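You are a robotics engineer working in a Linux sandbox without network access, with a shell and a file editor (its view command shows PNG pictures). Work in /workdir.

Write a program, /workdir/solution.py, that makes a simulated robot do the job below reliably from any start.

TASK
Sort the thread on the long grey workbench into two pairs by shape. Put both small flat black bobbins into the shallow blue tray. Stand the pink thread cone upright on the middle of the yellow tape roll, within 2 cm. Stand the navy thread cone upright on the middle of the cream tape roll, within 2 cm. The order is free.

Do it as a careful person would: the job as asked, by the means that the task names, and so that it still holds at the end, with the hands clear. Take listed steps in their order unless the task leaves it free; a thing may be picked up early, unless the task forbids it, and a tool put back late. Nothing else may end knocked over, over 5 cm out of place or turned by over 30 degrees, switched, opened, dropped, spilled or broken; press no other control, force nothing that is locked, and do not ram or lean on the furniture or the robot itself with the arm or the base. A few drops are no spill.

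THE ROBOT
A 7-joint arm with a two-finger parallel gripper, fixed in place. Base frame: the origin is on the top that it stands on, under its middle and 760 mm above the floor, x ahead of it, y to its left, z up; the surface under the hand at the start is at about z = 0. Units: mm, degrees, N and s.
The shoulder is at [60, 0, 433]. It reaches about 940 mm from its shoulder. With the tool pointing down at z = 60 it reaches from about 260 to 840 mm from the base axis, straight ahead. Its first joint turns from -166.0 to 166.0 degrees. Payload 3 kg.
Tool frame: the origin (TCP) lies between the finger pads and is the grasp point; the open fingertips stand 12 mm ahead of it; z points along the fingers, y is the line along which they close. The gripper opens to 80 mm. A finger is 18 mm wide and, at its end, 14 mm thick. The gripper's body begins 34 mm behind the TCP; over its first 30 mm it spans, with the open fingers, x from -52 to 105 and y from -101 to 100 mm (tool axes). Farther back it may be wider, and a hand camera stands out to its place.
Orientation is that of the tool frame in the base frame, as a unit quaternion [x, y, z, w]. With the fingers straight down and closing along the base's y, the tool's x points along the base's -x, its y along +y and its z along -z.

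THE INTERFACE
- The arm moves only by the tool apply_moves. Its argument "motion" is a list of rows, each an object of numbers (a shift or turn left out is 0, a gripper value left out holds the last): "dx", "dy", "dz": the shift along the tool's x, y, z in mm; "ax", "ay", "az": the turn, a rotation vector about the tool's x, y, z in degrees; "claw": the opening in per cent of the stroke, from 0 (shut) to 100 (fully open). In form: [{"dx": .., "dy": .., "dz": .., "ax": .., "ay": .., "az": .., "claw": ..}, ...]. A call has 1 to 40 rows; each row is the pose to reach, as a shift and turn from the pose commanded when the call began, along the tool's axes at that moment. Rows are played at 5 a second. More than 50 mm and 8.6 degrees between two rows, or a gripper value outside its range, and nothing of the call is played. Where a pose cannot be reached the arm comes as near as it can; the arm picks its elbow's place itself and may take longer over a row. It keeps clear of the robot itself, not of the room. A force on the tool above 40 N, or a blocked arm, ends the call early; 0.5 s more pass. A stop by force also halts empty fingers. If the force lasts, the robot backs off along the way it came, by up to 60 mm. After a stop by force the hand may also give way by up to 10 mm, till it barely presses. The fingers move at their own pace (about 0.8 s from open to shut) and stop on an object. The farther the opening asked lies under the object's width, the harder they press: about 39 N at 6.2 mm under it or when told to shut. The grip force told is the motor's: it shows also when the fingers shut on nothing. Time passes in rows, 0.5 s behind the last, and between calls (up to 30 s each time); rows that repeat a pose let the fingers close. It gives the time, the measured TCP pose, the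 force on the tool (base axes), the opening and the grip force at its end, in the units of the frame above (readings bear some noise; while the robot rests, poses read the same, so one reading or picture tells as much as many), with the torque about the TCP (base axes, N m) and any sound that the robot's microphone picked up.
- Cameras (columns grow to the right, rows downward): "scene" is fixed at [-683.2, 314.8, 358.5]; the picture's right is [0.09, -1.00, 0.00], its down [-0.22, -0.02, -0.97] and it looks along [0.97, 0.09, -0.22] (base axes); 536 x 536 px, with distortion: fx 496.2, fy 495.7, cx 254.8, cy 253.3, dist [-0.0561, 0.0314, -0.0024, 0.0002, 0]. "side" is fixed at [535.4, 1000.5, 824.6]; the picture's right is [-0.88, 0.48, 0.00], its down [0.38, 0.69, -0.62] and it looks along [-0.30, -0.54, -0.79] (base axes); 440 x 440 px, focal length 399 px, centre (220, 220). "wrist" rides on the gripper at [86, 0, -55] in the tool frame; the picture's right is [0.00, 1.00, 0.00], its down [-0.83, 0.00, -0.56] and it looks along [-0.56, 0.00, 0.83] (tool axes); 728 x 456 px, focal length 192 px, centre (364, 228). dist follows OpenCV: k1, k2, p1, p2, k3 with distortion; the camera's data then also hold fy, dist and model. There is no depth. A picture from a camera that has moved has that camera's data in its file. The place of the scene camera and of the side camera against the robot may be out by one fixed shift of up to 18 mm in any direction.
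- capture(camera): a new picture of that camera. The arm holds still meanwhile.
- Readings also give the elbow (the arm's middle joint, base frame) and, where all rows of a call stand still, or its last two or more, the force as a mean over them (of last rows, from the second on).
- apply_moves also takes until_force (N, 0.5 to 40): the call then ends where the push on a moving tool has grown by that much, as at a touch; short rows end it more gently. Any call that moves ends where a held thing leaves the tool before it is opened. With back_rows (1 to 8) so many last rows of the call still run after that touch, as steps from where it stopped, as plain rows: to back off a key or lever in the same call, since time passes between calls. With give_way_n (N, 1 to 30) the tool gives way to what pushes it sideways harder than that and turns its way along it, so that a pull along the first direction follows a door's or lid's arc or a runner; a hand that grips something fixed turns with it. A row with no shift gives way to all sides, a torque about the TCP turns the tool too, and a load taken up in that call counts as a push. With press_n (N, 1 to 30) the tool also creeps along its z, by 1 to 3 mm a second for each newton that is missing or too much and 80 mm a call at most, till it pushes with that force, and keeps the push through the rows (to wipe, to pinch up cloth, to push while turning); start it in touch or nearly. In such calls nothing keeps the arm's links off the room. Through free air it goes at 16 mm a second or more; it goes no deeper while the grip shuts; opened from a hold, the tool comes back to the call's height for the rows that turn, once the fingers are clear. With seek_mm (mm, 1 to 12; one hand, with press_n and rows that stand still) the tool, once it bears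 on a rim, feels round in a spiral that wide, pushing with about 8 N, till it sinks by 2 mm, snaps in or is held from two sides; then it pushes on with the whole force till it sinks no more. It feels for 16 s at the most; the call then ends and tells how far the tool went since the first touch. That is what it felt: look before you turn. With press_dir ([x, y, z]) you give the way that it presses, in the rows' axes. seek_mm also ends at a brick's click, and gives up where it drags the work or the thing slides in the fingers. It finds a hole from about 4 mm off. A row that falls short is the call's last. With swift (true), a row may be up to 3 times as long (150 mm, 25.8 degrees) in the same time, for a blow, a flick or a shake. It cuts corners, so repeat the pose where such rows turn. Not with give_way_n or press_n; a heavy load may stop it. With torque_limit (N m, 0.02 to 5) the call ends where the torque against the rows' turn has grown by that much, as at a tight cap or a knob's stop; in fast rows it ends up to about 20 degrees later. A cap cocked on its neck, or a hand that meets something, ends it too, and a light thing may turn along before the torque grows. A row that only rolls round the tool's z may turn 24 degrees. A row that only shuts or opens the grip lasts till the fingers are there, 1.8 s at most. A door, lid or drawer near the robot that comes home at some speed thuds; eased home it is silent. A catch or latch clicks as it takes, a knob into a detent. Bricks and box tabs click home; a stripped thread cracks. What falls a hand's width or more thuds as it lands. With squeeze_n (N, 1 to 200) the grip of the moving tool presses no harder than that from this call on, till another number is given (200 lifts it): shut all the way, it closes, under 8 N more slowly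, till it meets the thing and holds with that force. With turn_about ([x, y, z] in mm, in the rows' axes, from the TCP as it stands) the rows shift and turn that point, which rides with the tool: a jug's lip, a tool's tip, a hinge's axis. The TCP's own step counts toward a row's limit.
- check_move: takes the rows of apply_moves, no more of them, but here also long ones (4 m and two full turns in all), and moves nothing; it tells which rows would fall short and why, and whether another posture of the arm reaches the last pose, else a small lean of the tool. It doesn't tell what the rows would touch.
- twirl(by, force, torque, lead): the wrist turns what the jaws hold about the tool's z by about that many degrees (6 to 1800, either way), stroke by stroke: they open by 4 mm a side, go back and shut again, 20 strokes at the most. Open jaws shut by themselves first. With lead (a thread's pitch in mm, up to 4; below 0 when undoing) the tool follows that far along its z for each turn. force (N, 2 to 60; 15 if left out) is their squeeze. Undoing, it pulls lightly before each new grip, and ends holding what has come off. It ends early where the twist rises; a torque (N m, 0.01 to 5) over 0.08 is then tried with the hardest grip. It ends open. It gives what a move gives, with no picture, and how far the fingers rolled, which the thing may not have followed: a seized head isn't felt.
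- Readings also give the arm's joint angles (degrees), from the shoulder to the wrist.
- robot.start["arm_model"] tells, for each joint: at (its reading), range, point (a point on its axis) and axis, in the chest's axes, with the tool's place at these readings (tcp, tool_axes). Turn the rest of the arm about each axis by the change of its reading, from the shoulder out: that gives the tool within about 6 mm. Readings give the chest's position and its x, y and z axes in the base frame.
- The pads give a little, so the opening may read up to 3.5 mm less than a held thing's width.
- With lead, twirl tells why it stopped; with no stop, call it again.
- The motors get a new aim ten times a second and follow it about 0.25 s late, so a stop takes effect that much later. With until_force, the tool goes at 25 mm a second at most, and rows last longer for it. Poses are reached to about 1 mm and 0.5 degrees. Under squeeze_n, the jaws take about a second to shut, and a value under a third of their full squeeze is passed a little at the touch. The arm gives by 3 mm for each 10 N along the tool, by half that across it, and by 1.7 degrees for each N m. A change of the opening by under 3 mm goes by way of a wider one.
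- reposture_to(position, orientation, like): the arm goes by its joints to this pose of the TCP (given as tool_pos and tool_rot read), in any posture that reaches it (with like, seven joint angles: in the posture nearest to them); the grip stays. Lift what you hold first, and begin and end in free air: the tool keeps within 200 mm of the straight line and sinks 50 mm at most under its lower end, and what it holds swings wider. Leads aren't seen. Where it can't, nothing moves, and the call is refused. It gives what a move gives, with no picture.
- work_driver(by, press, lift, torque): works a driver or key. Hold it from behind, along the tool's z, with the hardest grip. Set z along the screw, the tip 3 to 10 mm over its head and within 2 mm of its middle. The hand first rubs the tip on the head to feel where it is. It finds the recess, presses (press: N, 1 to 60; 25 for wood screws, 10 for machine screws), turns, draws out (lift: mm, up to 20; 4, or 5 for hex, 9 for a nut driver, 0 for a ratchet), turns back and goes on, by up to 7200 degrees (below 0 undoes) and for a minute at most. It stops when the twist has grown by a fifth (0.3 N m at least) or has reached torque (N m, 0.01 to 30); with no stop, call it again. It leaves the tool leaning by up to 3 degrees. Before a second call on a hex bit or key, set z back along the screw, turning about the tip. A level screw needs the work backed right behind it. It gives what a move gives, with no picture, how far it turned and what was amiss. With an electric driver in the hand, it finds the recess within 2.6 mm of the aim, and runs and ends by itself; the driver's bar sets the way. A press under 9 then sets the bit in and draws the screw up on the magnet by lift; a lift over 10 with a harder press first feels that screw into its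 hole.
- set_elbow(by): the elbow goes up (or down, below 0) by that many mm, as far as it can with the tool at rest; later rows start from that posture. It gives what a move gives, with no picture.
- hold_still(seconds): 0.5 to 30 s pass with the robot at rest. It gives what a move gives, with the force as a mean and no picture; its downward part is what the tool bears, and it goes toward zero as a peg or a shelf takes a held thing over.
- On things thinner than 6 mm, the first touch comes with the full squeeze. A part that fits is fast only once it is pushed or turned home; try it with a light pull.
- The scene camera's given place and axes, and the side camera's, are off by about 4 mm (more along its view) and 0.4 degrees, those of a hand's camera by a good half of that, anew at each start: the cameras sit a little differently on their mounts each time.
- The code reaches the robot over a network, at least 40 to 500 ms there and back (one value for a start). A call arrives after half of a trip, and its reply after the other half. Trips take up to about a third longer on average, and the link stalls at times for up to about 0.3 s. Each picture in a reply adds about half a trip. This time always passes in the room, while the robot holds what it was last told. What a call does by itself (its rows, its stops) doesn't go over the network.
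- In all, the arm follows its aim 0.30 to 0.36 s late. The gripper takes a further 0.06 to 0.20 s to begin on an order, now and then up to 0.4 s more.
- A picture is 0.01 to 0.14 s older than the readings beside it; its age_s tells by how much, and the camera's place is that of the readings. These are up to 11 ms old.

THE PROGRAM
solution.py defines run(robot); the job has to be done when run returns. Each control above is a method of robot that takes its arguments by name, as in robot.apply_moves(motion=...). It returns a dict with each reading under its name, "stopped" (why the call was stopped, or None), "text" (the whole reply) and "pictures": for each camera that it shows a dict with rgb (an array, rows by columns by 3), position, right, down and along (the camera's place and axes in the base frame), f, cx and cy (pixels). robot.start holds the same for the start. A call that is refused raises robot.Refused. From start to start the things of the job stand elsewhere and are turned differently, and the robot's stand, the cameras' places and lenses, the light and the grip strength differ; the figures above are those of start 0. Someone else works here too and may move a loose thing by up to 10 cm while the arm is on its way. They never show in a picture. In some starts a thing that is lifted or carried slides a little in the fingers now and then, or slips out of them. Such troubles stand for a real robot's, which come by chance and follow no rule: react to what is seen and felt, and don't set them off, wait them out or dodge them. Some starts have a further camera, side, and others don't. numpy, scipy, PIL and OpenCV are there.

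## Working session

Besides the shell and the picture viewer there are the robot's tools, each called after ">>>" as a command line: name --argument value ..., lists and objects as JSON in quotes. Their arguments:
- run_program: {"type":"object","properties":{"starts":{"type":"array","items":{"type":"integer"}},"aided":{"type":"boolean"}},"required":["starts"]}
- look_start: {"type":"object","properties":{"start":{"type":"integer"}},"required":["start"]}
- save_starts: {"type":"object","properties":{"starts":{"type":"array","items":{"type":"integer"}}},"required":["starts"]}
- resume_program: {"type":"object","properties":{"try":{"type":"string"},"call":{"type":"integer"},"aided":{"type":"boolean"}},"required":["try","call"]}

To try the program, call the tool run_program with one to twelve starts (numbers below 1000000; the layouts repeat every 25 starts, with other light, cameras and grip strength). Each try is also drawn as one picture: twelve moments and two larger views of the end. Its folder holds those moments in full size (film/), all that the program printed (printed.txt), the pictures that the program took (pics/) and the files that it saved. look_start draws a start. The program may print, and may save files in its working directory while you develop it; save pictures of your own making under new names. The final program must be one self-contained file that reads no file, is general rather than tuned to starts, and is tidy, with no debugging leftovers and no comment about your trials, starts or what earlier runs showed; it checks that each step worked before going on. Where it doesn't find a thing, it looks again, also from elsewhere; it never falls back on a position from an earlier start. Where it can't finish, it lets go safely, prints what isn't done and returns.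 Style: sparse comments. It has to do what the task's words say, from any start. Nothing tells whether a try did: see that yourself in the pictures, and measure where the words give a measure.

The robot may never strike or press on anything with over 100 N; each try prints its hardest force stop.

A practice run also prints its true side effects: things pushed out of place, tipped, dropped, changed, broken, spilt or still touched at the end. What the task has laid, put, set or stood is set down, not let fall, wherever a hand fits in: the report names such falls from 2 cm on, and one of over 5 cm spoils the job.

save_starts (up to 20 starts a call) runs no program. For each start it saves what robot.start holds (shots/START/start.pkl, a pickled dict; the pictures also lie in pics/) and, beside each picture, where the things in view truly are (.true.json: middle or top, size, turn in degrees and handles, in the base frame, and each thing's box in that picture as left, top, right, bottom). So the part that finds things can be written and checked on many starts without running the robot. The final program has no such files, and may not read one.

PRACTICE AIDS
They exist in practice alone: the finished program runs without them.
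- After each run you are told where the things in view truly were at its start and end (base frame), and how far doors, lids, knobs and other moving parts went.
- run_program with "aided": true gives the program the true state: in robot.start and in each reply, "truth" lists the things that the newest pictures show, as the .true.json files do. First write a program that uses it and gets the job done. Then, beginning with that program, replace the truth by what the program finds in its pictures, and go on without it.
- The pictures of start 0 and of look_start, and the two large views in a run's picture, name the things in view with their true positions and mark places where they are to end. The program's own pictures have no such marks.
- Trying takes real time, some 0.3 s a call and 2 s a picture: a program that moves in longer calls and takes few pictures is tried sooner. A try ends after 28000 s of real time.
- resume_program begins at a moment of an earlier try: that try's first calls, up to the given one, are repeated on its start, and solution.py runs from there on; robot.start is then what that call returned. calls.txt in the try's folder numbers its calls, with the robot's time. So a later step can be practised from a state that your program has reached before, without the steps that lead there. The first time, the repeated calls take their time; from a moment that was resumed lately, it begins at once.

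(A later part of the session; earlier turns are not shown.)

```bash
cd /workdir/dev; cat p0_head.py p1_vision.py | tail -n +420
```

```text
    if (thing.middle - view.position) @ view.axes[2] < 30 or area < 10:
        return 0.0, 0.0
    inside = view.area_of(thing.body())
    outside = view.area_of(thing.body(), int(max(3, 1 + 0.1 * np.sqrt(area)))) > view.area_of(thing.body(), 1)
    seen = min(1.0, np.count_nonzero(inside > hidden) / area)
    for hole, _ in thing.outlines(view.position)[1:]:
        view.paint(inside, hole, value=0)
    inner, outer = view.maps[thing.name][inside > hidden], view.maps[thing.name][outside > hidden]
    if min(len(inner), len(outer)) < 8:
        return 0.0, 0.0
    return inner.mean() - outer.mean(), seen


def backdrop_basis(thing, view, pixels, others):
    """Smooth shading, and stripes along the tray's walls, that can stand for what lies behind a bobbin."""
    columns = [np.ones(len(pixels)), *((pixels - pixels.mean(0)) / pixels.std(0).mean()).T]
    for tray in others:
        if tray.name == "tray" and in_tray(thing.middle, tray, -6.0):
            beyond = np.abs((view.ground(pixels, TRAY_RIM) - tray.foot) @ tray.axes)[:, :2] - TRAY_HALF
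            out, wall = np.minimum(beyond.max(1), 12.0), beyond.argmax(1)
            columns += [ramp(np.abs(out - knot), 2.0, 0.0) * (wall == k) for k in (0, 1) for knot in range(-14, 13, 2)]
    return np.stack([column for column in columns if column.any()], 1)


def bobbin_patch(thing, view, others):
    """Returns a function that tells how well a bobbin's pose explains the pixels here, and the share in view."""
    hidden = view.hidden(thing, others)
    seen = view.shows(view.project(thing.body()), hidden).mean()
    if seen < 0.45 or (thing.middle - view.position) @ view.axes[2] < 30:
        return None, 0.0
    near = np.vstack([ring(18.0, z, 20) for z in (-7.0, 7.0)])
    rows, columns = np.nonzero(view.area_of(thing.middle + near @ thing.axes.T, 1) > hidden)
    thin = max(1, len(rows) // 900)
    rows, columns = rows[::thin], columns[::thin]
    plain = np.maximum(view.maps["neutral"], view.maps["tray"])[rows, columns] > 0.3
    if plain.sum() < max(20, 0.6 * len(plain)):
        return (lambda pose: 0.0), seen
    rows, columns = rows[plain], columns[plain]
    pixels = np.c_[columns, rows].astype(float)
    rays = view.rays(pixels)
    values = np.c_[view.rgb[rows, columns].mean(1), 1.5 * view.maps["blueness"][rows, columns]]
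    faces = (0.0, 10.0)
    if thing.tilt > 45:
        # On its edge, a bobbin shows its black thread between glinting flanges.
        values[:, 0], faces = np.minimum(values[:, 0], np.percentile(values[:, 0], 70)), (1.3, 8.7)
    mean = values[:, 0].mean()
    values = values - values.mean(0)
    backdrop = backdrop_basis(thing, view, pixels, others)
    spread = np.var(values - backdrop @ np.linalg.lstsq(backdrop, values, rcond=None)[0], axis=0).sum()
    grain = (0.025 * mean) ** 2 + 0.5
    soft = 0.5 * view.mm_per_pixel(thing.middle)

    def explain(pose):
        eye, sight = (view.position - pose.foot) @ pose.axes, rays @ pose.axes
        sight = sight[:, :2] / np.where(np.abs(sight[:, 2:]) < 1e-4, 1e-4, sight[:, 2:])
        near_face, far_face = (eye[:2] + sight * (z - eye[2]) for z in (faces[::-1] if eye[2] > 5 else faces))
        across = far_face - near_face
        share = np.clip(-(near_face * across).sum(1) / ((across ** 2).sum(1) + 1e-9), 0, 1)
        off_face, off_body, off_back = norm(near_face), norm(near_face + share[:, None] * across), norm(far_face)
        body, face, hole, through = (0.5 + 0.5 * np.tanh(inside / (2 * soft))
                                     for inside in (11 - off_body, 11 - off_face, 3 - off_face, 3 - off_back))
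        shade = np.exp(-np.maximum(off_back - 11, 0) / 6) * (1 - body)
        glare = (face - hole)[:, None] * near_face / 11
        basis = np.c_[body - face + hole, face - hole, backdrop * (1 - body)[:, None], shade, glare, hole * through]
        stiffness = np.diag([1e-3] * (basis.shape[1] - 3) + [10.0] * 3)
        levels = np.linalg.solve(basis.T @ basis + stiffness, basis.T @ values)
        left = np.mean((values - basis @ levels) ** 2, axis=0).sum()
        dark, flange, around = levels[0], levels[1], (1 - body) @ backdrop @ levels[2:-4] / ((1 - body).sum() + 1e-6)
        darker = ramp((dark[0] + mean) / max(flange[0] + mean, around[0] + mean, 1.0), 0.85, 0.55)
        greyer = ramp((around[1] - flange[1]) / (mean + 1.0), 0.15, 0.35)
        return (1 - (left + grain) / (spread + grain)) * max(darker, greyer)

    return explain, seen


def match(thing, view, others):
    if thing.name not in BOBBINS:
        return colour_match(thing, view, view.hidden(thing, others))
    explain, seen = bobbin_patch(thing, view, others)
    return (explain(thing) if seen else 0.0), seen


def fit_bobbin(thing, views, others):
    patches = [explain for explain, seen in (bobbin_patch(thing, view, others) for view in views) if seen]
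    free = np.eye(6)[[0, 1]] if thing.tilt < 45 else np.diag([1.0, 1, 0, 0, 0, 8])[[0, 1, 5]]

    def posed(step):
        return thing.moved(*np.split(step @ free, 2))

    def cost(step):
        pose = posed(step)
        return -sum(explain(pose) for explain in patches)

    if not patches:
        return thing
    first = min((np.pad(s, (0, len(free) - 2)) for s in itertools.product((0, -3.5, 3.5, -7, 7), repeat=2)), key=cost)
    if cost(first) > -0.15:
        return thing
    simplex = first + np.vstack([np.zeros(len(free)), 2 * np.eye(len(free))])
    options = {"initial_simplex": simplex, "xatol": 0.1, "fatol": 0.01, "maxfev": 70}
    return posed(minimize(cost, first, method="Nelder-Mead", options=options).x)


def bobbin_spots(view):
    """Places on the bench where the picture has a small dark feature."""
    light = view.maps["light"]
    pixels = np.dstack(np.meshgrid(np.arange(view.size[1]), np.arange(view.size[0]))).astype(float)
    width = 22.0 * view.focal[0] / ((view.ground(pixels, 8.0) - view.position) @ view.axes[2])
    dark = np.zeros_like(light)
    for size in (65, 33, 17, 9):
        dark = np.where(width < size * 0.8, cv2.morphologyEx(light, cv2.MORPH_BLACKHAT, np.ones((size, size))), dark)
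    dark = dark * view.maps["neutral"] * (view.robot_mask == 0)
    support = np.maximum(view.maps["bench"], view.maps["tray"])
    peaks = (dark > 0.22) & (dark == cv2.dilate(dark, np.ones((5, 5))))
    spots = []
    for spot in view.ground(pixels[peaks], 8.0)[np.argsort(-dark[peaks])]:
        spot = spot * [1, 1, 0]
        if in_work_area(spot) and all(norm(spot - other) > 9 for other in spots):
            around = view.project(spot + ring(26.0, 4.0, 24))
            if view.sample(support, around).mean() > 0.45:
                spots.append(spot)
    return spots[:40]


def guesses(name, view, others):
    """Rough poses for a thing from the blobs of its colour."""
    if name in BOBBINS:
        return [Thing(name, spot) for spot in bobbin_spots(view)]
    blobs = ((view.maps[name] > 0.5) & (view.robot_mask == 0)).astype(np.uint8)
    blobs = cv2.morphologyEx(blobs, cv2.MORPH_OPEN, np.ones((2, 2)))
    contours = cv2.findContours(blobs, cv2.RETR_EXTERNAL, cv2.CHAIN_APPROX_NONE)[0]
    half = Thing(name, np.zeros(3)).height / 2
    found = []
    for contour in contours:
        area = cv2.contourArea(cv2.convexHull(contour))
        if area < 20:
            continue
        pixels = contour[:, 0].astype(float)
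        (x, y), (length, width), heading = cv2.minAreaRect(view.ground(pixels, half)[:, :2].astype(np.float32))
        heading += 90 * (width > length)
        if name in ROLL_FOR:
            x, y, _ = view.ground(pixels.mean(0), half)
        guess = Thing(name, [x, y, 0.0], turn("z", heading))
        expected = cv2.contourArea(cv2.convexHull(view.project(guess.body()).astype(np.float32)))
        if not in_work_area(guess.foot) or not 0.25 * expected < area < 3.0 * expected:
            continue
        poses = [guess]
        if guess.is_cone:
            poses += [Thing(name, roll.foot + roll.height * UP) for roll in others
                      if roll.name in HOLE and norm(roll.foot - guess.foot) < 40 + 2 * roll.height]
            middle = np.array(cv2.minAreaRect(view.ground(pixels, 26.0)[:, :2].astype(np.float32))[0])
            poses += [Thing.lying(name, middle, heading + k) for k in range(0, 360, 60)]
        found.append((abs(np.log(area / expected)), poses))
    return [pose for _, poses in sorted(found, key=lambda item: item[0])[:4] for pose in poses]


def floor_under(bobbin, others):
    for tray in others:
        if tray.name == "tray" and in_tray(bobbin.middle, tray, -5.0):
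            return TRAY_FLOOR if in_tray(bobbin.middle, tray, 10.0 if bobbin.tilt < 45 else 0.0) else TRAY_RIM
    return 0.0


def settle(guess, views, others, loose=False):
    """Fits a guess to the views; returns the pose, its score and how much of it was seen in all."""
    if guess.name in BOBBINS:
        thing = fit_bobbin(guess.moved((floor_under(guess, others) - guess.bottom) * UP), views, others)
    else:
        masks = [view.hidden(guess, others) for view in views]
        if loose:
            thing = fit(guess, views, masks, range(6), (7.0, 5.0, 4.0, 2.5, 2.0, 2.0))
        else:
            thing = fit(guess, views, masks, (0, 1, 5) if guess.name == "tray" or guess.tilt > 45 else (0, 1))
    scores, seen = np.array([match(thing, view, others) for view in views]).T
    if seen.sum() == 0 or not in_work_area(thing.middle):
        return thing, 0.0, seen.sum()
    grain = np.array([view.mm_per_pixel(thing.middle) for view in views])
    slant = np.array([norm(thing.middle - view.position) / max(view.position[2], 1.0) for view in views])
    thing.doubt = np.min(grain * slant / np.maximum(seen, 0.01) ** 2)
    return thing, np.average(scores, weights=seen ** 2 / grain), seen.sum()


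def other_stances(bobbin, views, others):
    """Fits a flat bobbin as standing on its edge, and the other way round."""
    if bobbin.tilt > 45:
        return [settle(Thing(bobbin.name, bobbin.middle), views, others)]
    ways = [Thing.lying(bobbin.name, bobbin.middle, heading) for heading in (0, 60, 120)]
    return [settle(way, views, others) for way in ways]


def search(name, views, others, found):
    """Adds the poses at which the views show such a thing to a list of (pose, score, seen)."""
    for view in views:
        for guess in guesses(name, view, others):
            taken = [thing for thing, score, _ in found if score > 0.85 and not collides(thing, others)]
            taken += [other for other in others if other.name in BOBBINS and name in BOBBINS]
            if any(norm((guess.middle - thing.middle)[:2]) < (13 if name in BOBBINS else 60) for thing in taken):
                continue
            results = [settle(guess, [view], others)]
            if name in BOBBINS and len(views) > 1 and 0.3 < results[0][1] < 0.7:
                results += other_stances(results[0][0], [view], others)
            for thing, score, seen in results:
                if score > (0.4 if thing.tilt < 45 else 0.6):
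                    found.append(settle(thing, views, others) if len(views) > 1 else (thing, score, seen))


def collides(thing, others):
    if thing.name == "tray":
        return False
    probe = np.vstack([thing.middle, thing.placed(ring(PROFILE[thing.name][0][0], 6.0, 12))])
    return any(other.distance(probe).min() < -3.5 for other in others if not (other.is_cone and thing.name in HOLE))


def reconsider(result, views, others):
    """Tests whether a bobbin rests another way, or whether a cone leans on something."""
    thing, score, seen = result
    if thing.name in BOBBINS and score < 0.82:
        return max([result] + [other for other in other_stances(thing, views, others)
                               if other[1] > score + 0.04 and other[2] > 0.8 * seen and not collides(other[0], others)],
                   key=lambda other: other[1])
    if thing.is_cone and seen > 1.5 and any(other.distance(thing.body(whole=True)).min() < 12 for other in others):
        free = settle(thing, views, others, loose=True)
        if free[1] > score and norm(free[0].axis - thing.axis) > 0.1 and -8 < free[0].bottom < 60:
            return settle(free[0].moved(max(0.0, -free[0].bottom) * UP), views, others)
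    return result


def locate(name, views, others, old=None):
    """The most likely pose of a thing: the old one itself if that place is out of sight, None if it is empty."""
    def stayed(thing):
        return old is not None and norm(thing.middle - old.middle) < 6

    def rank(result):
        thing, score, seen = result
        return score + 0.1 * min(seen, 1.5) + (0.12 * stayed(thing) if thing.tilt < 45 else -0.06)

    def convincing(thing, score, seen):
        if stayed(thing):
            return score > (0.33 if name in BOBBINS else 0.45) and seen > 0.1
        if score < 0.62 + 0.06 * (seen < 1.5) or collides(thing, others):
            return False
        if len(views) == 1 and old is not None:
            shift = norm(thing.middle - old.middle)
            return shift < 150 and seen > (0.8 if name in BOBBINS else 0.1 + min(0.3, shift / 100))
        nearest = min((norm(other.middle - thing.middle) for other in others), default=0.0)
        if seen > 1.2:
            return thing.tilt < 45 or nearest < 200 or score > 0.72
        return seen > 0.8 and score > 0.75 and nearest < 400

    found = [] if old is None else [settle(old, views, others)]
    if not any(seen > 0.1 and score > (0.55 if name in BOBBINS and stayed(thing) else 0.75)
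               for thing, score, seen in found):
        search(name, views, others, found)
    for place, result in enumerate(sorted(found, key=rank, reverse=True)):
        if place < 4 and result[1] > 0.33:
            result = reconsider(result, views, others)
        if convincing(*result):
            return result[0]
    if old is None:
        return None
    seen = max(match(old, view, others)[1] for view in views)
    return old if seen < (0.8 if name in BOBBINS or len(views) > 1 else 0.3) else None


def mount_error(views):
    """How far the wrist camera sits from its given place, in tool axes, going by the open fingers' pads."""
    errors = []
    for view in views:
        tcp, axes, _ = view.hand
        nothing = np.zeros(view.size, np.uint8)
        pads = fit(Pads("pads", tcp, axes), [view], [nothing], (0, 1, 2))
        errors.append((find_edges(view, pads, nothing, 2)[3].mean(), (tcp - pads.foot) @ axes))
    clearest = max(clear for clear, _ in errors)
    if clearest < 0.25:
        return np.zeros(3)
    return np.median([error for clear, error in errors if clear > 0.8 * clearest], axis=0)
```

```bash
cd /workdir/dev; cat p2_plan.py
```

```text
# Planning. A hand pose is (x, y, z, heading, lean, tilt): the wrist camera looks along the heading,
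# the tilt turns the fingers toward it, and the lean turns them about it.

def tool_axes(pose):
    return turn("ZXY", pose[..., 3:] * [1, 1, -1] + [0, 0, 180])


def pose_of(position, axes):
    heading, lean, pitch = Rotation.from_matrix(axes).as_euler("ZXY", degrees=True).T
    heading = wrap(heading, bearing(position) - 135.0)
    return np.concatenate([position, np.stack([heading, lean, wrap(180.0 - pitch)], -1)], -1)


def at_height(pose, height):
    pose = pose.copy()
    pose[..., 2] = height
    return pose


def shifted(pose, shift):
    return pose + np.r_[shift, 0.0, 0.0, 0.0]


def in_hand(thing, pose):
    axes = tool_axes(pose)
    return Thing(thing.name, (thing.foot - pose[:3]) @ axes, axes.T @ thing.axes)


def in_room(thing, pose):
    axes = tool_axes(pose)
    return Thing(thing.name, pose[:3] + axes @ thing.foot, axes @ thing.axes)


def between(poses, step, twist):
    """Poses along the straight legs of a path, without its first."""
    path = []
    for start, end in zip(poses, poses[1:]):
        change = end - start
        count = int(max(1, np.ceil(norm(change[:3]) / step), np.ceil(norm(change[3:]) / twist)))
        path.extend(np.linspace(start, end, count + 1)[1:])


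def shell(low, high, spacing=11.0):
    lines = [np.linspace(a, b, int(np.ceil((b - a) / spacing)) + 1) for a, b in zip(low, high)]
    points = np.array(list(itertools.product(*lines)))
    return points[np.any((points == low) | (points == high), 1)]


@functools.lru_cache(None)
def hand_points(gap):
    """Points on the fingers, and on the body with its camera, in tool axes."""
    finger = np.vstack([shell((-9, gap / 2, -6), (9, gap / 2 + 14, 12), 7.0),
                        corners((-10, gap / 2 + 12, -17), (10, gap / 2 + 20, -17)),
                        corners((-11, gap / 2 + 12, -34), (11, gap / 2 + 26, -25))])
    palm = shell((-17, -101, -102), (17, 101, -34))
    palm = palm[np.isin(palm[:, 2], np.unique(palm[:, 2])[[0, 3, 5, -1]])]
    palm[:, 0] *= np.interp(palm[:, 2], (-102, -34), (1.6, 1.0))
    camera = shell((-14, -14, -14), (14, 14, 14), 14.0) @ turn("y", 34.0) + [88, 0, -67]
    return (np.vstack([finger, finger * [1, -1, 1]]),
            np.vstack([palm, camera, [[60, 0, -72], [42, 0, -80]], shell((-53, -16, -84), (-28, 16, -44), 16.0)]))


def arm_shape(poses):
    """How much reach is to spare at each pose, and balls that enclose the wrist and the forearm."""
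    upper, fore = 326.6, 392.8
    axes = tool_axes(poses)
    ahead = axes[..., 2]
    back = poses[:, :3] - 207.0 * ahead
    left = np.cross(back - SHOULDER, ahead)
    left /= norm(left)[:, None] + 1e-9
    wrist = back + 88.0 * np.cross(left, ahead)
    span = norm(wrist - SHOULDER)
    line = (wrist - SHOULDER) / span[:, None]
    at_wrist = np.arccos(np.clip((fore ** 2 + span ** 2 - upper ** 2) / (2 * fore * span), -1, 1))
    bend = np.degrees(np.arccos(np.clip((line * ahead).sum(1), -1, 1)) - at_wrist) - 12.1
    roll = poses[:, 3] - bearing(poses)
    spare = np.min([718.0 - span, span - 218.0, 2 * (bend + 29.0), 2 * (roll + 108.0), 2 * (207.0 - roll)], 0)
    to_elbow = np.cross(line, left) * np.sin(at_wrist)[:, None] - line * np.cos(at_wrist)[:, None]
    balls = [(poses[:, :3] + axes @ centre, size) for centre, size in
             (([0, 0, -135], 52), ([0, -55, -128], 36), ([0, 70, -108], 26), ([0, 0, -205], 60))]
    balls += [(wrist + up * to_elbow + side * left, size) for up, side, size in
              ((0, 0, 60), (0, 65, 58), (75, 85, 50), (150, 60, 60), (220, 0, 65))]
    return spare, np.stack([centre for centre, _ in balls], 1), np.array([size for _, size in balls], float)


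def clearances(poses, gap, things, load=None):
    """For each pose, the least distance from the bench, the robot's stand and each thing."""
    fingers, body = hand_points(gap)
    local = np.vstack([fingers, body] + ([] if load is None else [load.body(whole=True)[::4]]))
    _, centres, sizes = arm_shape(poses)
    points = np.concatenate([poses[:, None, :3] + local @ tool_axes(poses).transpose(0, 2, 1), centres], 1)
    sizes = np.r_[np.zeros(len(local)), sizes]
    xy, z = points[..., :2], points[..., 2]
    low = z - sizes
    bench = np.where(low[:, :len(fingers)].min(1) < -0.5, -1.0, low[:, len(fingers):].min(1))
    plate = corner_distance(box_distance(xy, PLATE[0, :2], PLATE[1, :2]), z - PLATE[1, 2])
    socket = corner_distance(box_distance(xy, np.array([-100, -95]), np.array([75, 95])), z - 210.0)
    column = np.where(z < 430.0, radius_of(points) - 78.0, np.inf)
    post = norm(xy - [-165.0, 165.0]) - 50.0
    distances = [np.min([plate, socket, column, post], 0)] + [thing.distance(points) for thing in things]
    return np.stack([bench] + [(distance - sizes).min(1) for distance in distances], 1)


def crowding(clear):
    penalty = 14.0 / np.clip(clear, 1.0, 50.0) - 14.0 / 50.0
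    return np.where(clear.min(-1) > 2.0, penalty.sum(-1), np.inf)


def pose_costs(poses, gap, things):
    """How awkward each pose is when come to from above; infinite if it can't be taken."""
    spare = np.minimum(arm_shape(poses)[0], arm_shape(at_height(poses, np.maximum(poses[:, 2] + 55, 100)))[0])
    able = spare > 0
    roll = poses[:, 3] - bearing(poses)
    costs = (8.0 / (np.clip(spare, 0, 40) + 3) + (poses[:, 5] / 40) ** 2 + (poses[:, 4] / 15) ** 2
             + 0.5 * np.abs(roll) / 180)
    costs[~able] = np.inf
    if able.any():
        costs[able] += crowding(clearances(poses[able], gap, things))
    return costs


def opening_for(thing):
    if thing.is_cone:
        return 80.0 if thing.tilt < 45 else 68.0
    return 36.0


def grasps(thing):
    """Hand poses that hold the thing between the pads."""
    if thing.is_cone:
        tilts = np.arange(-45, 46, 7.5) if thing.tilt < 20 else np.arange(-127.5, 128, 7.5)
        heading, tilt = np.array(list(itertools.product(np.arange(0, 360, 7.5), tilts))).T
        slope = np.radians(np.minimum(np.abs(tilt), 85.0))
        depth = np.maximum(52.0, 109.0 - (30.5 - 20.5 * np.sin(slope)) / np.cos(slope))
        lie = turn("ZY", [angle_of(thing.axis), thing.tilt])
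        axes = lie @ turn("ZY", np.c_[heading, 180.0 - tilt])
        keep = (axes[:, 2, 2] < -0.5) & (np.abs(axes[:, 2, 1]) < 0.4)
        return pose_of(thing.foot + depth[keep, None] * thing.axis, axes[keep])
    headings = np.arange(0, 360, 7.5) if thing.tilt < 45 else angle_of(thing.axis) + np.arange(0, 360, 90)
    holds = [(tilt, 0.0) for tilt in (0, -10, 10, -20, 20, -28, 28, -35, -40, -45)] + [(0, -4.0), (0, 4.0)]
    heading, tilt, off_centre = np.array([(heading, *hold) for heading in headings for hold in holds]).T
    sin, cos = np.sin(np.radians(tilt)), np.cos(np.radians(tilt))
    position = thing.middle + (off_centre - 2.0 * sin)[:, None] * direction(heading)
    position[:, 2] = thing.bottom + 12.2 * cos + 9.0 * np.abs(sin) + 0.8
    return pose_of(position, turn("ZY", np.c_[heading, 180.0 - tilt]))


def stance(thing, pose, upright):
    """In tool axes: the point of a held thing that is set on a spot, and the way that is up then."""
    if upright:
        point, up = thing.foot, thing.axis
    else:
        point, up = np.r_[thing.middle[:2], max(0.0, thing.bottom)], UP
    axes = tool_axes(pose)
    return (point - pose[:3]) @ axes, up @ axes


def set_downs(point, up, spots, headings):
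    pitch = np.degrees(np.arctan2(-up[0], up[2]))
    lean = np.degrees(np.arcsin(up[1]))
    axes = turn("ZXY", [(heading, lean, pitch) for heading in headings])
    return np.vstack([pose_of(spot - axes @ point, axes) for spot in spots])


class Goal:
    """Spots where a thing may be set down: on a support, or on the bench if that is None."""

    def __init__(self, name, support, spots, upright, gap):
        self.name, self.support, self.spots, self.upright, self.gap = name, support, spots, upright, gap

    @classmethod
    def final(cls, name, things):
        if name in ROLL_FOR:
            return cls(name, ROLL_FOR[name], [top_of(things[ROLL_FOR[name]])], True, 80.0)
        slots = [(x, y, TRAY_FLOOR) for x, y in ((-17, -9), (17, 9), (-17, 9), (17, -9), (0, -14), (0, 14),
                                                 (-30, 0), (30, 0))]
        return cls(name, "tray", things["tray"].placed(np.array(slots)), False, 29.0)

    def options(self, thing, pose, others):
        """The poses, best first, with their costs, at which a thing held like this can be set down."""
        poses = set_downs(*stance(thing, pose, self.upright), self.spots,
                          np.arange(0, 360, 7.5 if len(self.spots) == 1 else 15))
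        costs = pose_costs(poses, self.gap, others)
        load = in_hand(thing, pose)
        if self.support == "tray":
            middles = poses[:, :3] + tool_axes(poses) @ load.middle
            costs += 0.3 * crowding(np.stack([other.distance(middles) - 11.0 for other in others], 1))
        elif thing.is_cone and not self.upright:
            outward = ((tool_axes(poses) @ load.axis) * direction(bearing(poses))).sum(1)
            costs += 3.0 * (1.0 + outward)
        order = np.argsort(costs)[:np.isfinite(costs).sum()]
        return poses[order], costs[order]


def apart_from(things, name):
    return [thing for thing in things.values() if thing.name != name]


def plans(goal, things):
    """Ways to bring a thing to its goal, as (cost, grasp, set-down), the best first."""
    thing, others = things[goal.name], apart_from(things, goal.name)
    poses = grasps(thing)
    costs = pose_costs(poses, opening_for(thing), others)
    if not thing.is_cone:
        costs += 0.4 * norm(poses[:, :2] - thing.middle[:2])
    endings, found = {}, []
    for index in np.argsort(costs)[:np.isfinite(costs).sum()]:
        if found and len(endings) > 3 and costs[index] > min(plan[0] for plan in found) - 0.7 * min(
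                ending[1][0] for ending in endings.values() if len(ending[1])):
            break
        key = tuple(np.round(np.concatenate(stance(thing, poses[index], goal.upright)), 2))
        if key not in endings:
            endings[key] = goal.options(thing, poses[index], others)
        ends, end_costs = endings[key]
        if len(ends):
            found.append((costs[index] + end_costs[0], poses[index], ends[0]))
    return sorted(found, key=lambda plan: plan[0])


def best_order(names, things):
    """The order of the jobs in which the cones are least in the way."""
    @functools.lru_cache(None)
    def cost(name, standing):
        world = {**things, **{cone: Thing(cone, top_of(things[ROLL_FOR[cone]])) for cone in standing}}
        found = plans(Goal.final(name, world), world)
        return found[0][0] if found else 100.0

    def total(order):
        return sum(cost(name, frozenset(order[:k]) & frozenset(ROLL_FOR)) * (1 - 0.001 * k)
                   - 0.1 * k * names.index(name) for k, name in enumerate(order))

    return min(itertools.permutations(names), key=total) if len(names) > 1 else names


def depth_in(area, points):
    return np.array([cv2.pointPolygonTest(area, (float(x), float(y)), True) for x, y in points[:, :2]])


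def route(start, end, gap, things, area, load=None):
    """A path up, across and down to the end. A load stays low, over the bench and away from other things."""
    change = end - start
    vias = [shifted(pose, 80.0 * direction(angle_of(change) + k)) for pose in (start, end) for k in range(0, 360, 60)]
    vias += [shifted(start + change / 2, side * direction(angle_of(change) + 90.0)) for side in range(-180, 181, 60)]
    passed = [thing for thing in things if min(norm(thing.middle[:2] - p[:2]) for p in (start, end)) > 35]
    margins = np.full(2 + len(things), 10.0)
    least_spare = min(0.0, arm_shape(start[None])[0][0]) - 4.0
    queue, reached, ticket = [], set(), itertools.count()

    def risk(leg):
        poses = between([leg[0]] + leg, 18.0, 9.0)
        if arm_shape(poses)[0].min() < least_spare:
            return np.inf
        clear = clearances(poses, gap, things, load) - margins
        cost = np.inf if clear.min() < 0 else 0.3 * (ramp(clear, 14.0, 0.0) ** 2).sum()
        if load is None:
            return cost + 0.1 * ramp(depth_in(area, poses), -60, -120).sum() * (norm(leg[-1][:2] - end[:2]) > 1)
        middles = poses[:, :3] + tool_axes(poses) @ load.middle
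        return cost + 0.3 * ramp(depth_in(area, middles), 0, -60).sum() + sum(
            0.25 * ramp(thing.distance(at_height(middles, thing.middle[2])), 20 + load.height / 2, 0).sum()
            for thing in passed)

    def offer(cost, height, way, checked):
        if np.isfinite(cost):
            heapq.heappush(queue, (cost + norm(way[-1][:2] - end[:2]) / 300, next(ticket), cost, height, way, checked))

    margins[1] = min(margins[1], clearances(np.array([start, end]), gap, [], load)[:, 1].min() - 6.0)
    lowest = end[2] if load is not None else max(min(start[2], end[2]), 150.0 * (norm(change[:2]) > 15))
    for rise in (0, 12, 28, 45, 65, 95, 130, 170):
        first = at_height(start, max(lowest + rise, start[2]))
        offer(rise / (150 if load is None else 25), lowest + rise, [first], False)
    while queue:
        _, _, cost, height, way, checked = heapq.heappop(queue)
        node = (height, len(way) > 1, *way[-1])
        if node in reached:
            continue
        last = at_height(end, max(height, end[2]))
        if not checked:
            offer(cost + risk(way[-2:]), height, way, True)
        elif len(way) > 1 and np.array_equal(way[-1], last):
            return way + [end]
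        else:
            reached.add(node)
            for pose in [last] + [at_height(via, height) for via in vias]:
                offer(cost + 0.1 + norm(pose[:2] - way[-1][:2]) / 300, height, way + [pose], False)
    return None
```

```bash
cd /workdir/dev; head -300 p3_act.py
```

```text
# Acting

class Trouble(Exception):
    """A step did not work."""


class Arm:
    def __init__(self, robot):
        self.robot = robot
        self.read(robot.start)

    def read(self, reply):
        self.pose = pose_of(np.array(reply["tool_pos"], float), Rotation.from_quat(reply["tool_rot"]).as_matrix())
        self.gap = reply["finger_gap"]
        self.joints = reply["joint angles"]
        return reply["stopped"]

    @staticmethod
    def rows(origin, poses):
        axes = tool_axes(origin)
        turns = Rotation.from_matrix(axes.T @ tool_axes(poses)).as_rotvec(degrees=True)
        for k in range(1, len(turns)):
            if norm(turns[k] - turns[k - 1]) > 180:
                turns[k] *= 1 - 360.0 / norm(turns[k])
        values = np.c_[(poses[:, :3] - origin[:3]) @ axes, turns]
        return [dict(zip(("dx", "dy", "dz", "ax", "ay", "az"), row)) for row in values.tolist()]

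    def can_follow(self, path):
        for coarse in itertools.count(1):
            poses = between([self.pose] + path, 40.0 * coarse, 12.0 * coarse)
            if len(poses) <= 40:
                return "would fall short" not in self.robot.check_move(motion=self.rows(self.pose, poses))["text"]

    def play(self, path, step, **options):
        """Moves along a path; returns why it stopped early, or None."""
        origin, poses = self.pose, between([self.pose] + path, step, 7.0)
        while len(poses):
            turned = np.cumsum(norm(np.diff(np.vstack([origin, poses])[:, 3:], axis=0)))
            count = min(40, int(np.searchsorted(turned, 120.0)))
            stopped = self.read(self.robot.apply_moves(motion=self.rows(origin, poses[:count]), **options))
            if stopped:
                return stopped
            origin, poses = poses[count - 1], poses[count:]
        return None

    def follow(self, path, step=36.0, **options):
        stopped = self.play(path, step, **options)
        if stopped or norm(self.pose[:3] - path[-1][:3]) > 8:
            raise Trouble(stopped or "the hand fell short of its aim")

    def touch_down(self, lowest):
        """Sinks gently till something takes the push; tells whether that happened."""
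        return self.play([at_height(self.pose, lowest)], 1.6, until_force=3.0) is not None

    def set_gap(self, gap):
        if gap == 0 or abs(gap - self.gap) > 3:
            self.read(self.robot.apply_moves(motion=[{"claw": float(np.clip(gap / 0.8, 0, 100))}] * 2))

    def wait(self, seconds):
        self.read(self.robot.hold_still(seconds=seconds))

    @property
    def twist(self):
        """How far the upper arm or the forearm is rolled out of the plain posture."""
        return max(1.5 * abs(self.joints[2]), abs(self.joints[4]))

    def by_joints(self, position, axes, joints):
        """Goes to a pose in about the given posture; False if the robot finds no way there."""
        try:
            reply = self.robot.reposture_to(position=position.tolist(), like=[float(angle) for angle in joints],
                                            orientation=Rotation.from_matrix(axes).as_quat().tolist())
        except self.robot.Refused:
            return False
        if self.read(reply):
            raise Trouble(reply["stopped"])
        return True

    def swing_to(self, pose):
        """High in free air, goes to a pose by the joints and takes the plain elbow-up posture there."""
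        if self.pose[2] < 250:
            self.lift_by_joints(300.0)
        posture = [bearing(pose), 0, 0, 130, 0, 60, bearing(pose) - pose[3]]
        return self.pose[2] >= 250 and self.by_joints(pose[:3], tool_axes(pose), posture)

    def tool_at(self, joints):
        model = self.robot.start["arm_model"]
        origin, axes = np.array(self.robot.start["chest position"], float), np.eye(3)
        for angle, zero, point, axis in zip(joints, model["at"], model["point"], model["axis"]):
            spin = Rotation.from_rotvec(np.multiply(axis, angle - zero), degrees=True).as_matrix()
            origin, axes = origin + axes @ (point - spin @ point), axes @ spin
        return origin + axes @ model["tcp"], axes @ np.transpose(model["tool_axes"])

    def lift_by_joints(self, height):
        """Raises the hand by the shoulder and the elbow alone, which also works with the wrist at its limits."""
        aim, (upper, wrist) = at_height(self.pose[:3], height), np.split(np.array(self.joints, float), [4])

        def cost(angles):
            return norm(self.tool_at(np.r_[angles, wrist])[0] - aim) ** 2 + norm(angles - upper) ** 2

        joints = np.r_[minimize(cost, upper, bounds=self.robot.start["arm_model"]["range"][:4]).x, wrist]
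        self.by_joints(*self.tool_at(joints), joints)

    def unhook(self):
        """Frees a forearm that lies behind the stand's post."""
        for x, y, heading in ROUND_THE_POST:
            pose = np.array([x, y, 340.0, heading, 0.0, 0.0])
            for _ in range(3):
                if norm(self.pose[:3] - pose[:3]) > 15 and self.play([pose], 15.0):
                    raise Trouble("the arm met something beside the post")
        for joints in OVER_THE_BASE:
            self.by_joints(*self.tool_at(joints), joints)


class Job:
    def __init__(self, robot):
        self.robot = robot
        self.arm = Arm(robot)
        self.things = {}
        self.pick_places = []
        self.tries = collections.Counter()
        self.load = None
        self.tint = None
        self.mount = None

    @property
    def area(self):
        """The part of the bench that is certain: between the stand and the places of the things."""
        places = [np.zeros(3)] + self.pick_places + [thing.middle for thing in self.things.values()]
        return cv2.convexHull(np.array(places, np.float32)[:, :2].copy())

    @property
    def carried(self):
        return in_room(self.load, self.arm.pose)

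    def path_to(self, pose):
        return route(self.arm.pose, pose, round(self.arm.gap), list(self.things.values()), self.area, self.load)

    def travel(self, path):
        """Follows a path; stops and returns False if a cone slides down in the fingers."""
        if self.load is None or not self.load.is_cone:
            self.arm.follow(path, 36.0 if self.load is None else 20.0)
            self.check_load()
            return True
        # Wherever a cone that has slid would push something, the grip is checked before each step.
        poses, gap = between([self.arm.pose] + path, 20.0, 6.5), self.arm.gap
        clear = clearances(poses, round(gap), list(self.things.values()), self.load.moved(-40.0 * self.load.axis))
        for leg in np.split(poses, 1 + np.flatnonzero(clear[1:, 2:].min(1) < 5.0)):
            self.arm.follow(list(leg), 22.0)
            self.check_load()
            slide = (gap - self.arm.gap) / TAPER
            if slide > 8.0:
                self.load = self.load.moved(-slide * self.load.axis)
                return False
        return True

    def try_to_reach(self, pose):
        clear = clearances(pose[None], round(self.arm.gap), list(self.things.values()), self.load)
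        path = self.path_to(pose) if clear.min() > 8.0 else None
        return path is not None and self.arm.can_follow(path) and self.travel(path)

    def check_load(self):
        if self.load is not None and self.arm.gap < (36.0 if self.load.is_cone else 5.0):
            raise Trouble(f"the {self.load.name} slipped out of the fingers")

    def snap(self):
        picture = self.robot.capture(camera="wrist")["pictures"]["wrist"]
        view = View(picture, (self.arm.pose[:3], tool_axes(self.arm.pose), self.arm.gap))
        if self.mount is not None:
            view.position += view.hand[1] @ self.mount
            view.classify(self.tint)
        return view

    def calibrate(self, views):
        self.tint = bench_tint(views)
        for view in views:
            view.classify(self.tint)
        self.mount = mount_error(views)
        for view in views:
            view.position += view.hand[1] @ self.mount
            view.mask_robot()

    def sightings(self, names):
        """Rough places of things, going by the fixed cameras."""
        places = []
        for camera in self.robot.start["pictures"]:
            if camera != "wrist":
                view = View(self.robot.capture(camera=camera)["pictures"][camera])
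                view.classify(bench_tint([view]))
                found = [locate(name, [view], apart_from(self.things, name)) for name in names]
                places += [thing.middle for thing in found if thing is not None]
        return places

    def views_from(self, stations):
        """Wrist pictures from high poses, each given as (bearing, radius, height, turn of the hand)."""
        views = []
        for swing, radius, height, roll in stations:
            position = at_height(SHOULDER + radius * direction(swing), height)
            pose = np.r_[position, swing + roll, 0.0, -20.0 if radius < 600 else -10.0]
            reached = self.try_to_reach(pose)
            if not views and (self.arm.twist > 60 or not reached):
                reached |= self.arm.swing_to(pose)
                if not reached and self.arm.twist > 60 and bearing(self.arm.pose) > 100:
                    self.arm.unhook()
                    reached = self.try_to_reach(pose)
            if reached:
                views.append(self.snap())
        return views

    def find(self, names, views):
        if not views:
            raise Trouble("no place to look from can be reached")
        if self.mount is None:
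            self.calibrate(views)
        # New things are fitted twice, the second time knowing what covers them.
        for name in [name for name in names if name in COLOURED and name not in self.things] + list(names):
            if any(roll == name and self.is_done(cone) for cone, roll in ROLL_FOR.items()):
                continue
            old = self.things.pop(name, None)
            thing = locate(name, views, list(self.things.values()), old)
            if thing is not None:
                self.things[name] = thing

    def missing(self):
        return [name for name in COLOURED[:-1] + BOBBINS if name not in self.things]

    def survey(self):
        """Finds everything from above, and looks from more places for what is missing."""
        self.rise()
        self.arm.set_gap(80.0)
        places = [thing.middle for thing in self.things.values()] or self.sightings(COLOURED) or [self.arm.pose[:3]]
        swing = np.clip(np.median(bearing(np.array(places))), -90, 90)
        views = self.views_from([(swing - 15, 400, 360, -10), (swing + 15, 400, 360, 10)])
        self.find(COLOURED + BOBBINS, views)
        if len(self.things) < 3:
            views += self.views_from([(swing, 320, 400, 0) for swing in (80, 40, 0, -40, -80)])
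            self.find(COLOURED + BOBBINS, views)
        if self.things:
            far = np.mean(sorted((thing.middle for thing in self.things.values()), key=radius_of)[-3:], 0)
            radius = np.clip(radius_of(far), 480, 690)
            views += self.views_from([(bearing(far) + 8, radius, 320, 15), (bearing(far) - 8, radius, 320, -15)])
            self.find(COLOURED + BOBBINS, views)
        if self.missing():
            tall = [thing.middle for thing in self.things.values() if thing.height > 40]
            for place in self.sightings(self.missing()) + tall:
                radius = np.clip(radius_of(place), 340, 700)
                closer = self.views_from([(bearing(place), radius, 270, roll) for roll in (60, 170)])
                if closer:
                    self.find(self.missing(), closer)
                if not self.missing():
                    break

    def see_load(self, view):
        cone = fit_in_hand(self.carried, view)
        if colour_match(cone, view, view.robot_mask)[0] < 0.5:
            raise Trouble(f"the {cone.name} is not seen in the hand")
        self.load = in_hand(cone, self.arm.pose)

    def look(self, target):
        """Updates the things from one wrist picture; tells whether the target is seen, hidden or gone."""
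        view, state = self.snap(), GONE
        if self.load is not None and self.load.is_cone:
            self.see_load(view)
        held = [] if self.load is None else [self.carried]
        for name in sorted(self.things, key=lambda name: (name not in ROLL_FOR, name != target)):
            old, others = self.things[name], apart_from(self.things, name) + held
            if name != target and (norm(old.middle - view.position) > 420 or match(old, view, others)[1] < 0.7):
                continue
            new = locate(name, [view], others, old)
            if new is None:
                continue
            if name == target:
                state = HIDDEN if new is old else SEEN
            if name == target or new.doubt < old.doubt or norm(new.middle - old.middle) > 4 + 2 * new.doubt:
                self.things[name] = new
        return state

    def look_around_for(self, target):
        here = self.arm.pose
        for side in (180, 90, -90, 0):
            pose = shifted(here, 75 * direction(here[3] + side) + 15 * UP)
            if self.try_to_reach(pose) and self.look(target) == SEEN:
                return
        raise Trouble(f"the {target} is no longer where it was")

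    def rise(self):
        """Draws the empty hand straight up from between the things."""
        for height in (100.0, 150.0, 200.0):
            pose = at_height(self.arm.pose, height)
            if self.arm.pose[2] < height - 5 and arm_shape(pose[None])[0][0] > -4:
                self.arm.play([pose], 20.0)

    def approach(self, goal):
        """Brings the open hand above the best grasp that the arm can take, and returns that grasp."""
        thing = self.things[goal.name]
        refused = []
        for _, grasp, end in plans(goal, self.things):
            if len(refused) == 12:
                break
            if any(norm(grasp[3:] - other[3:]) < 6 + len(refused) for other in refused):
```

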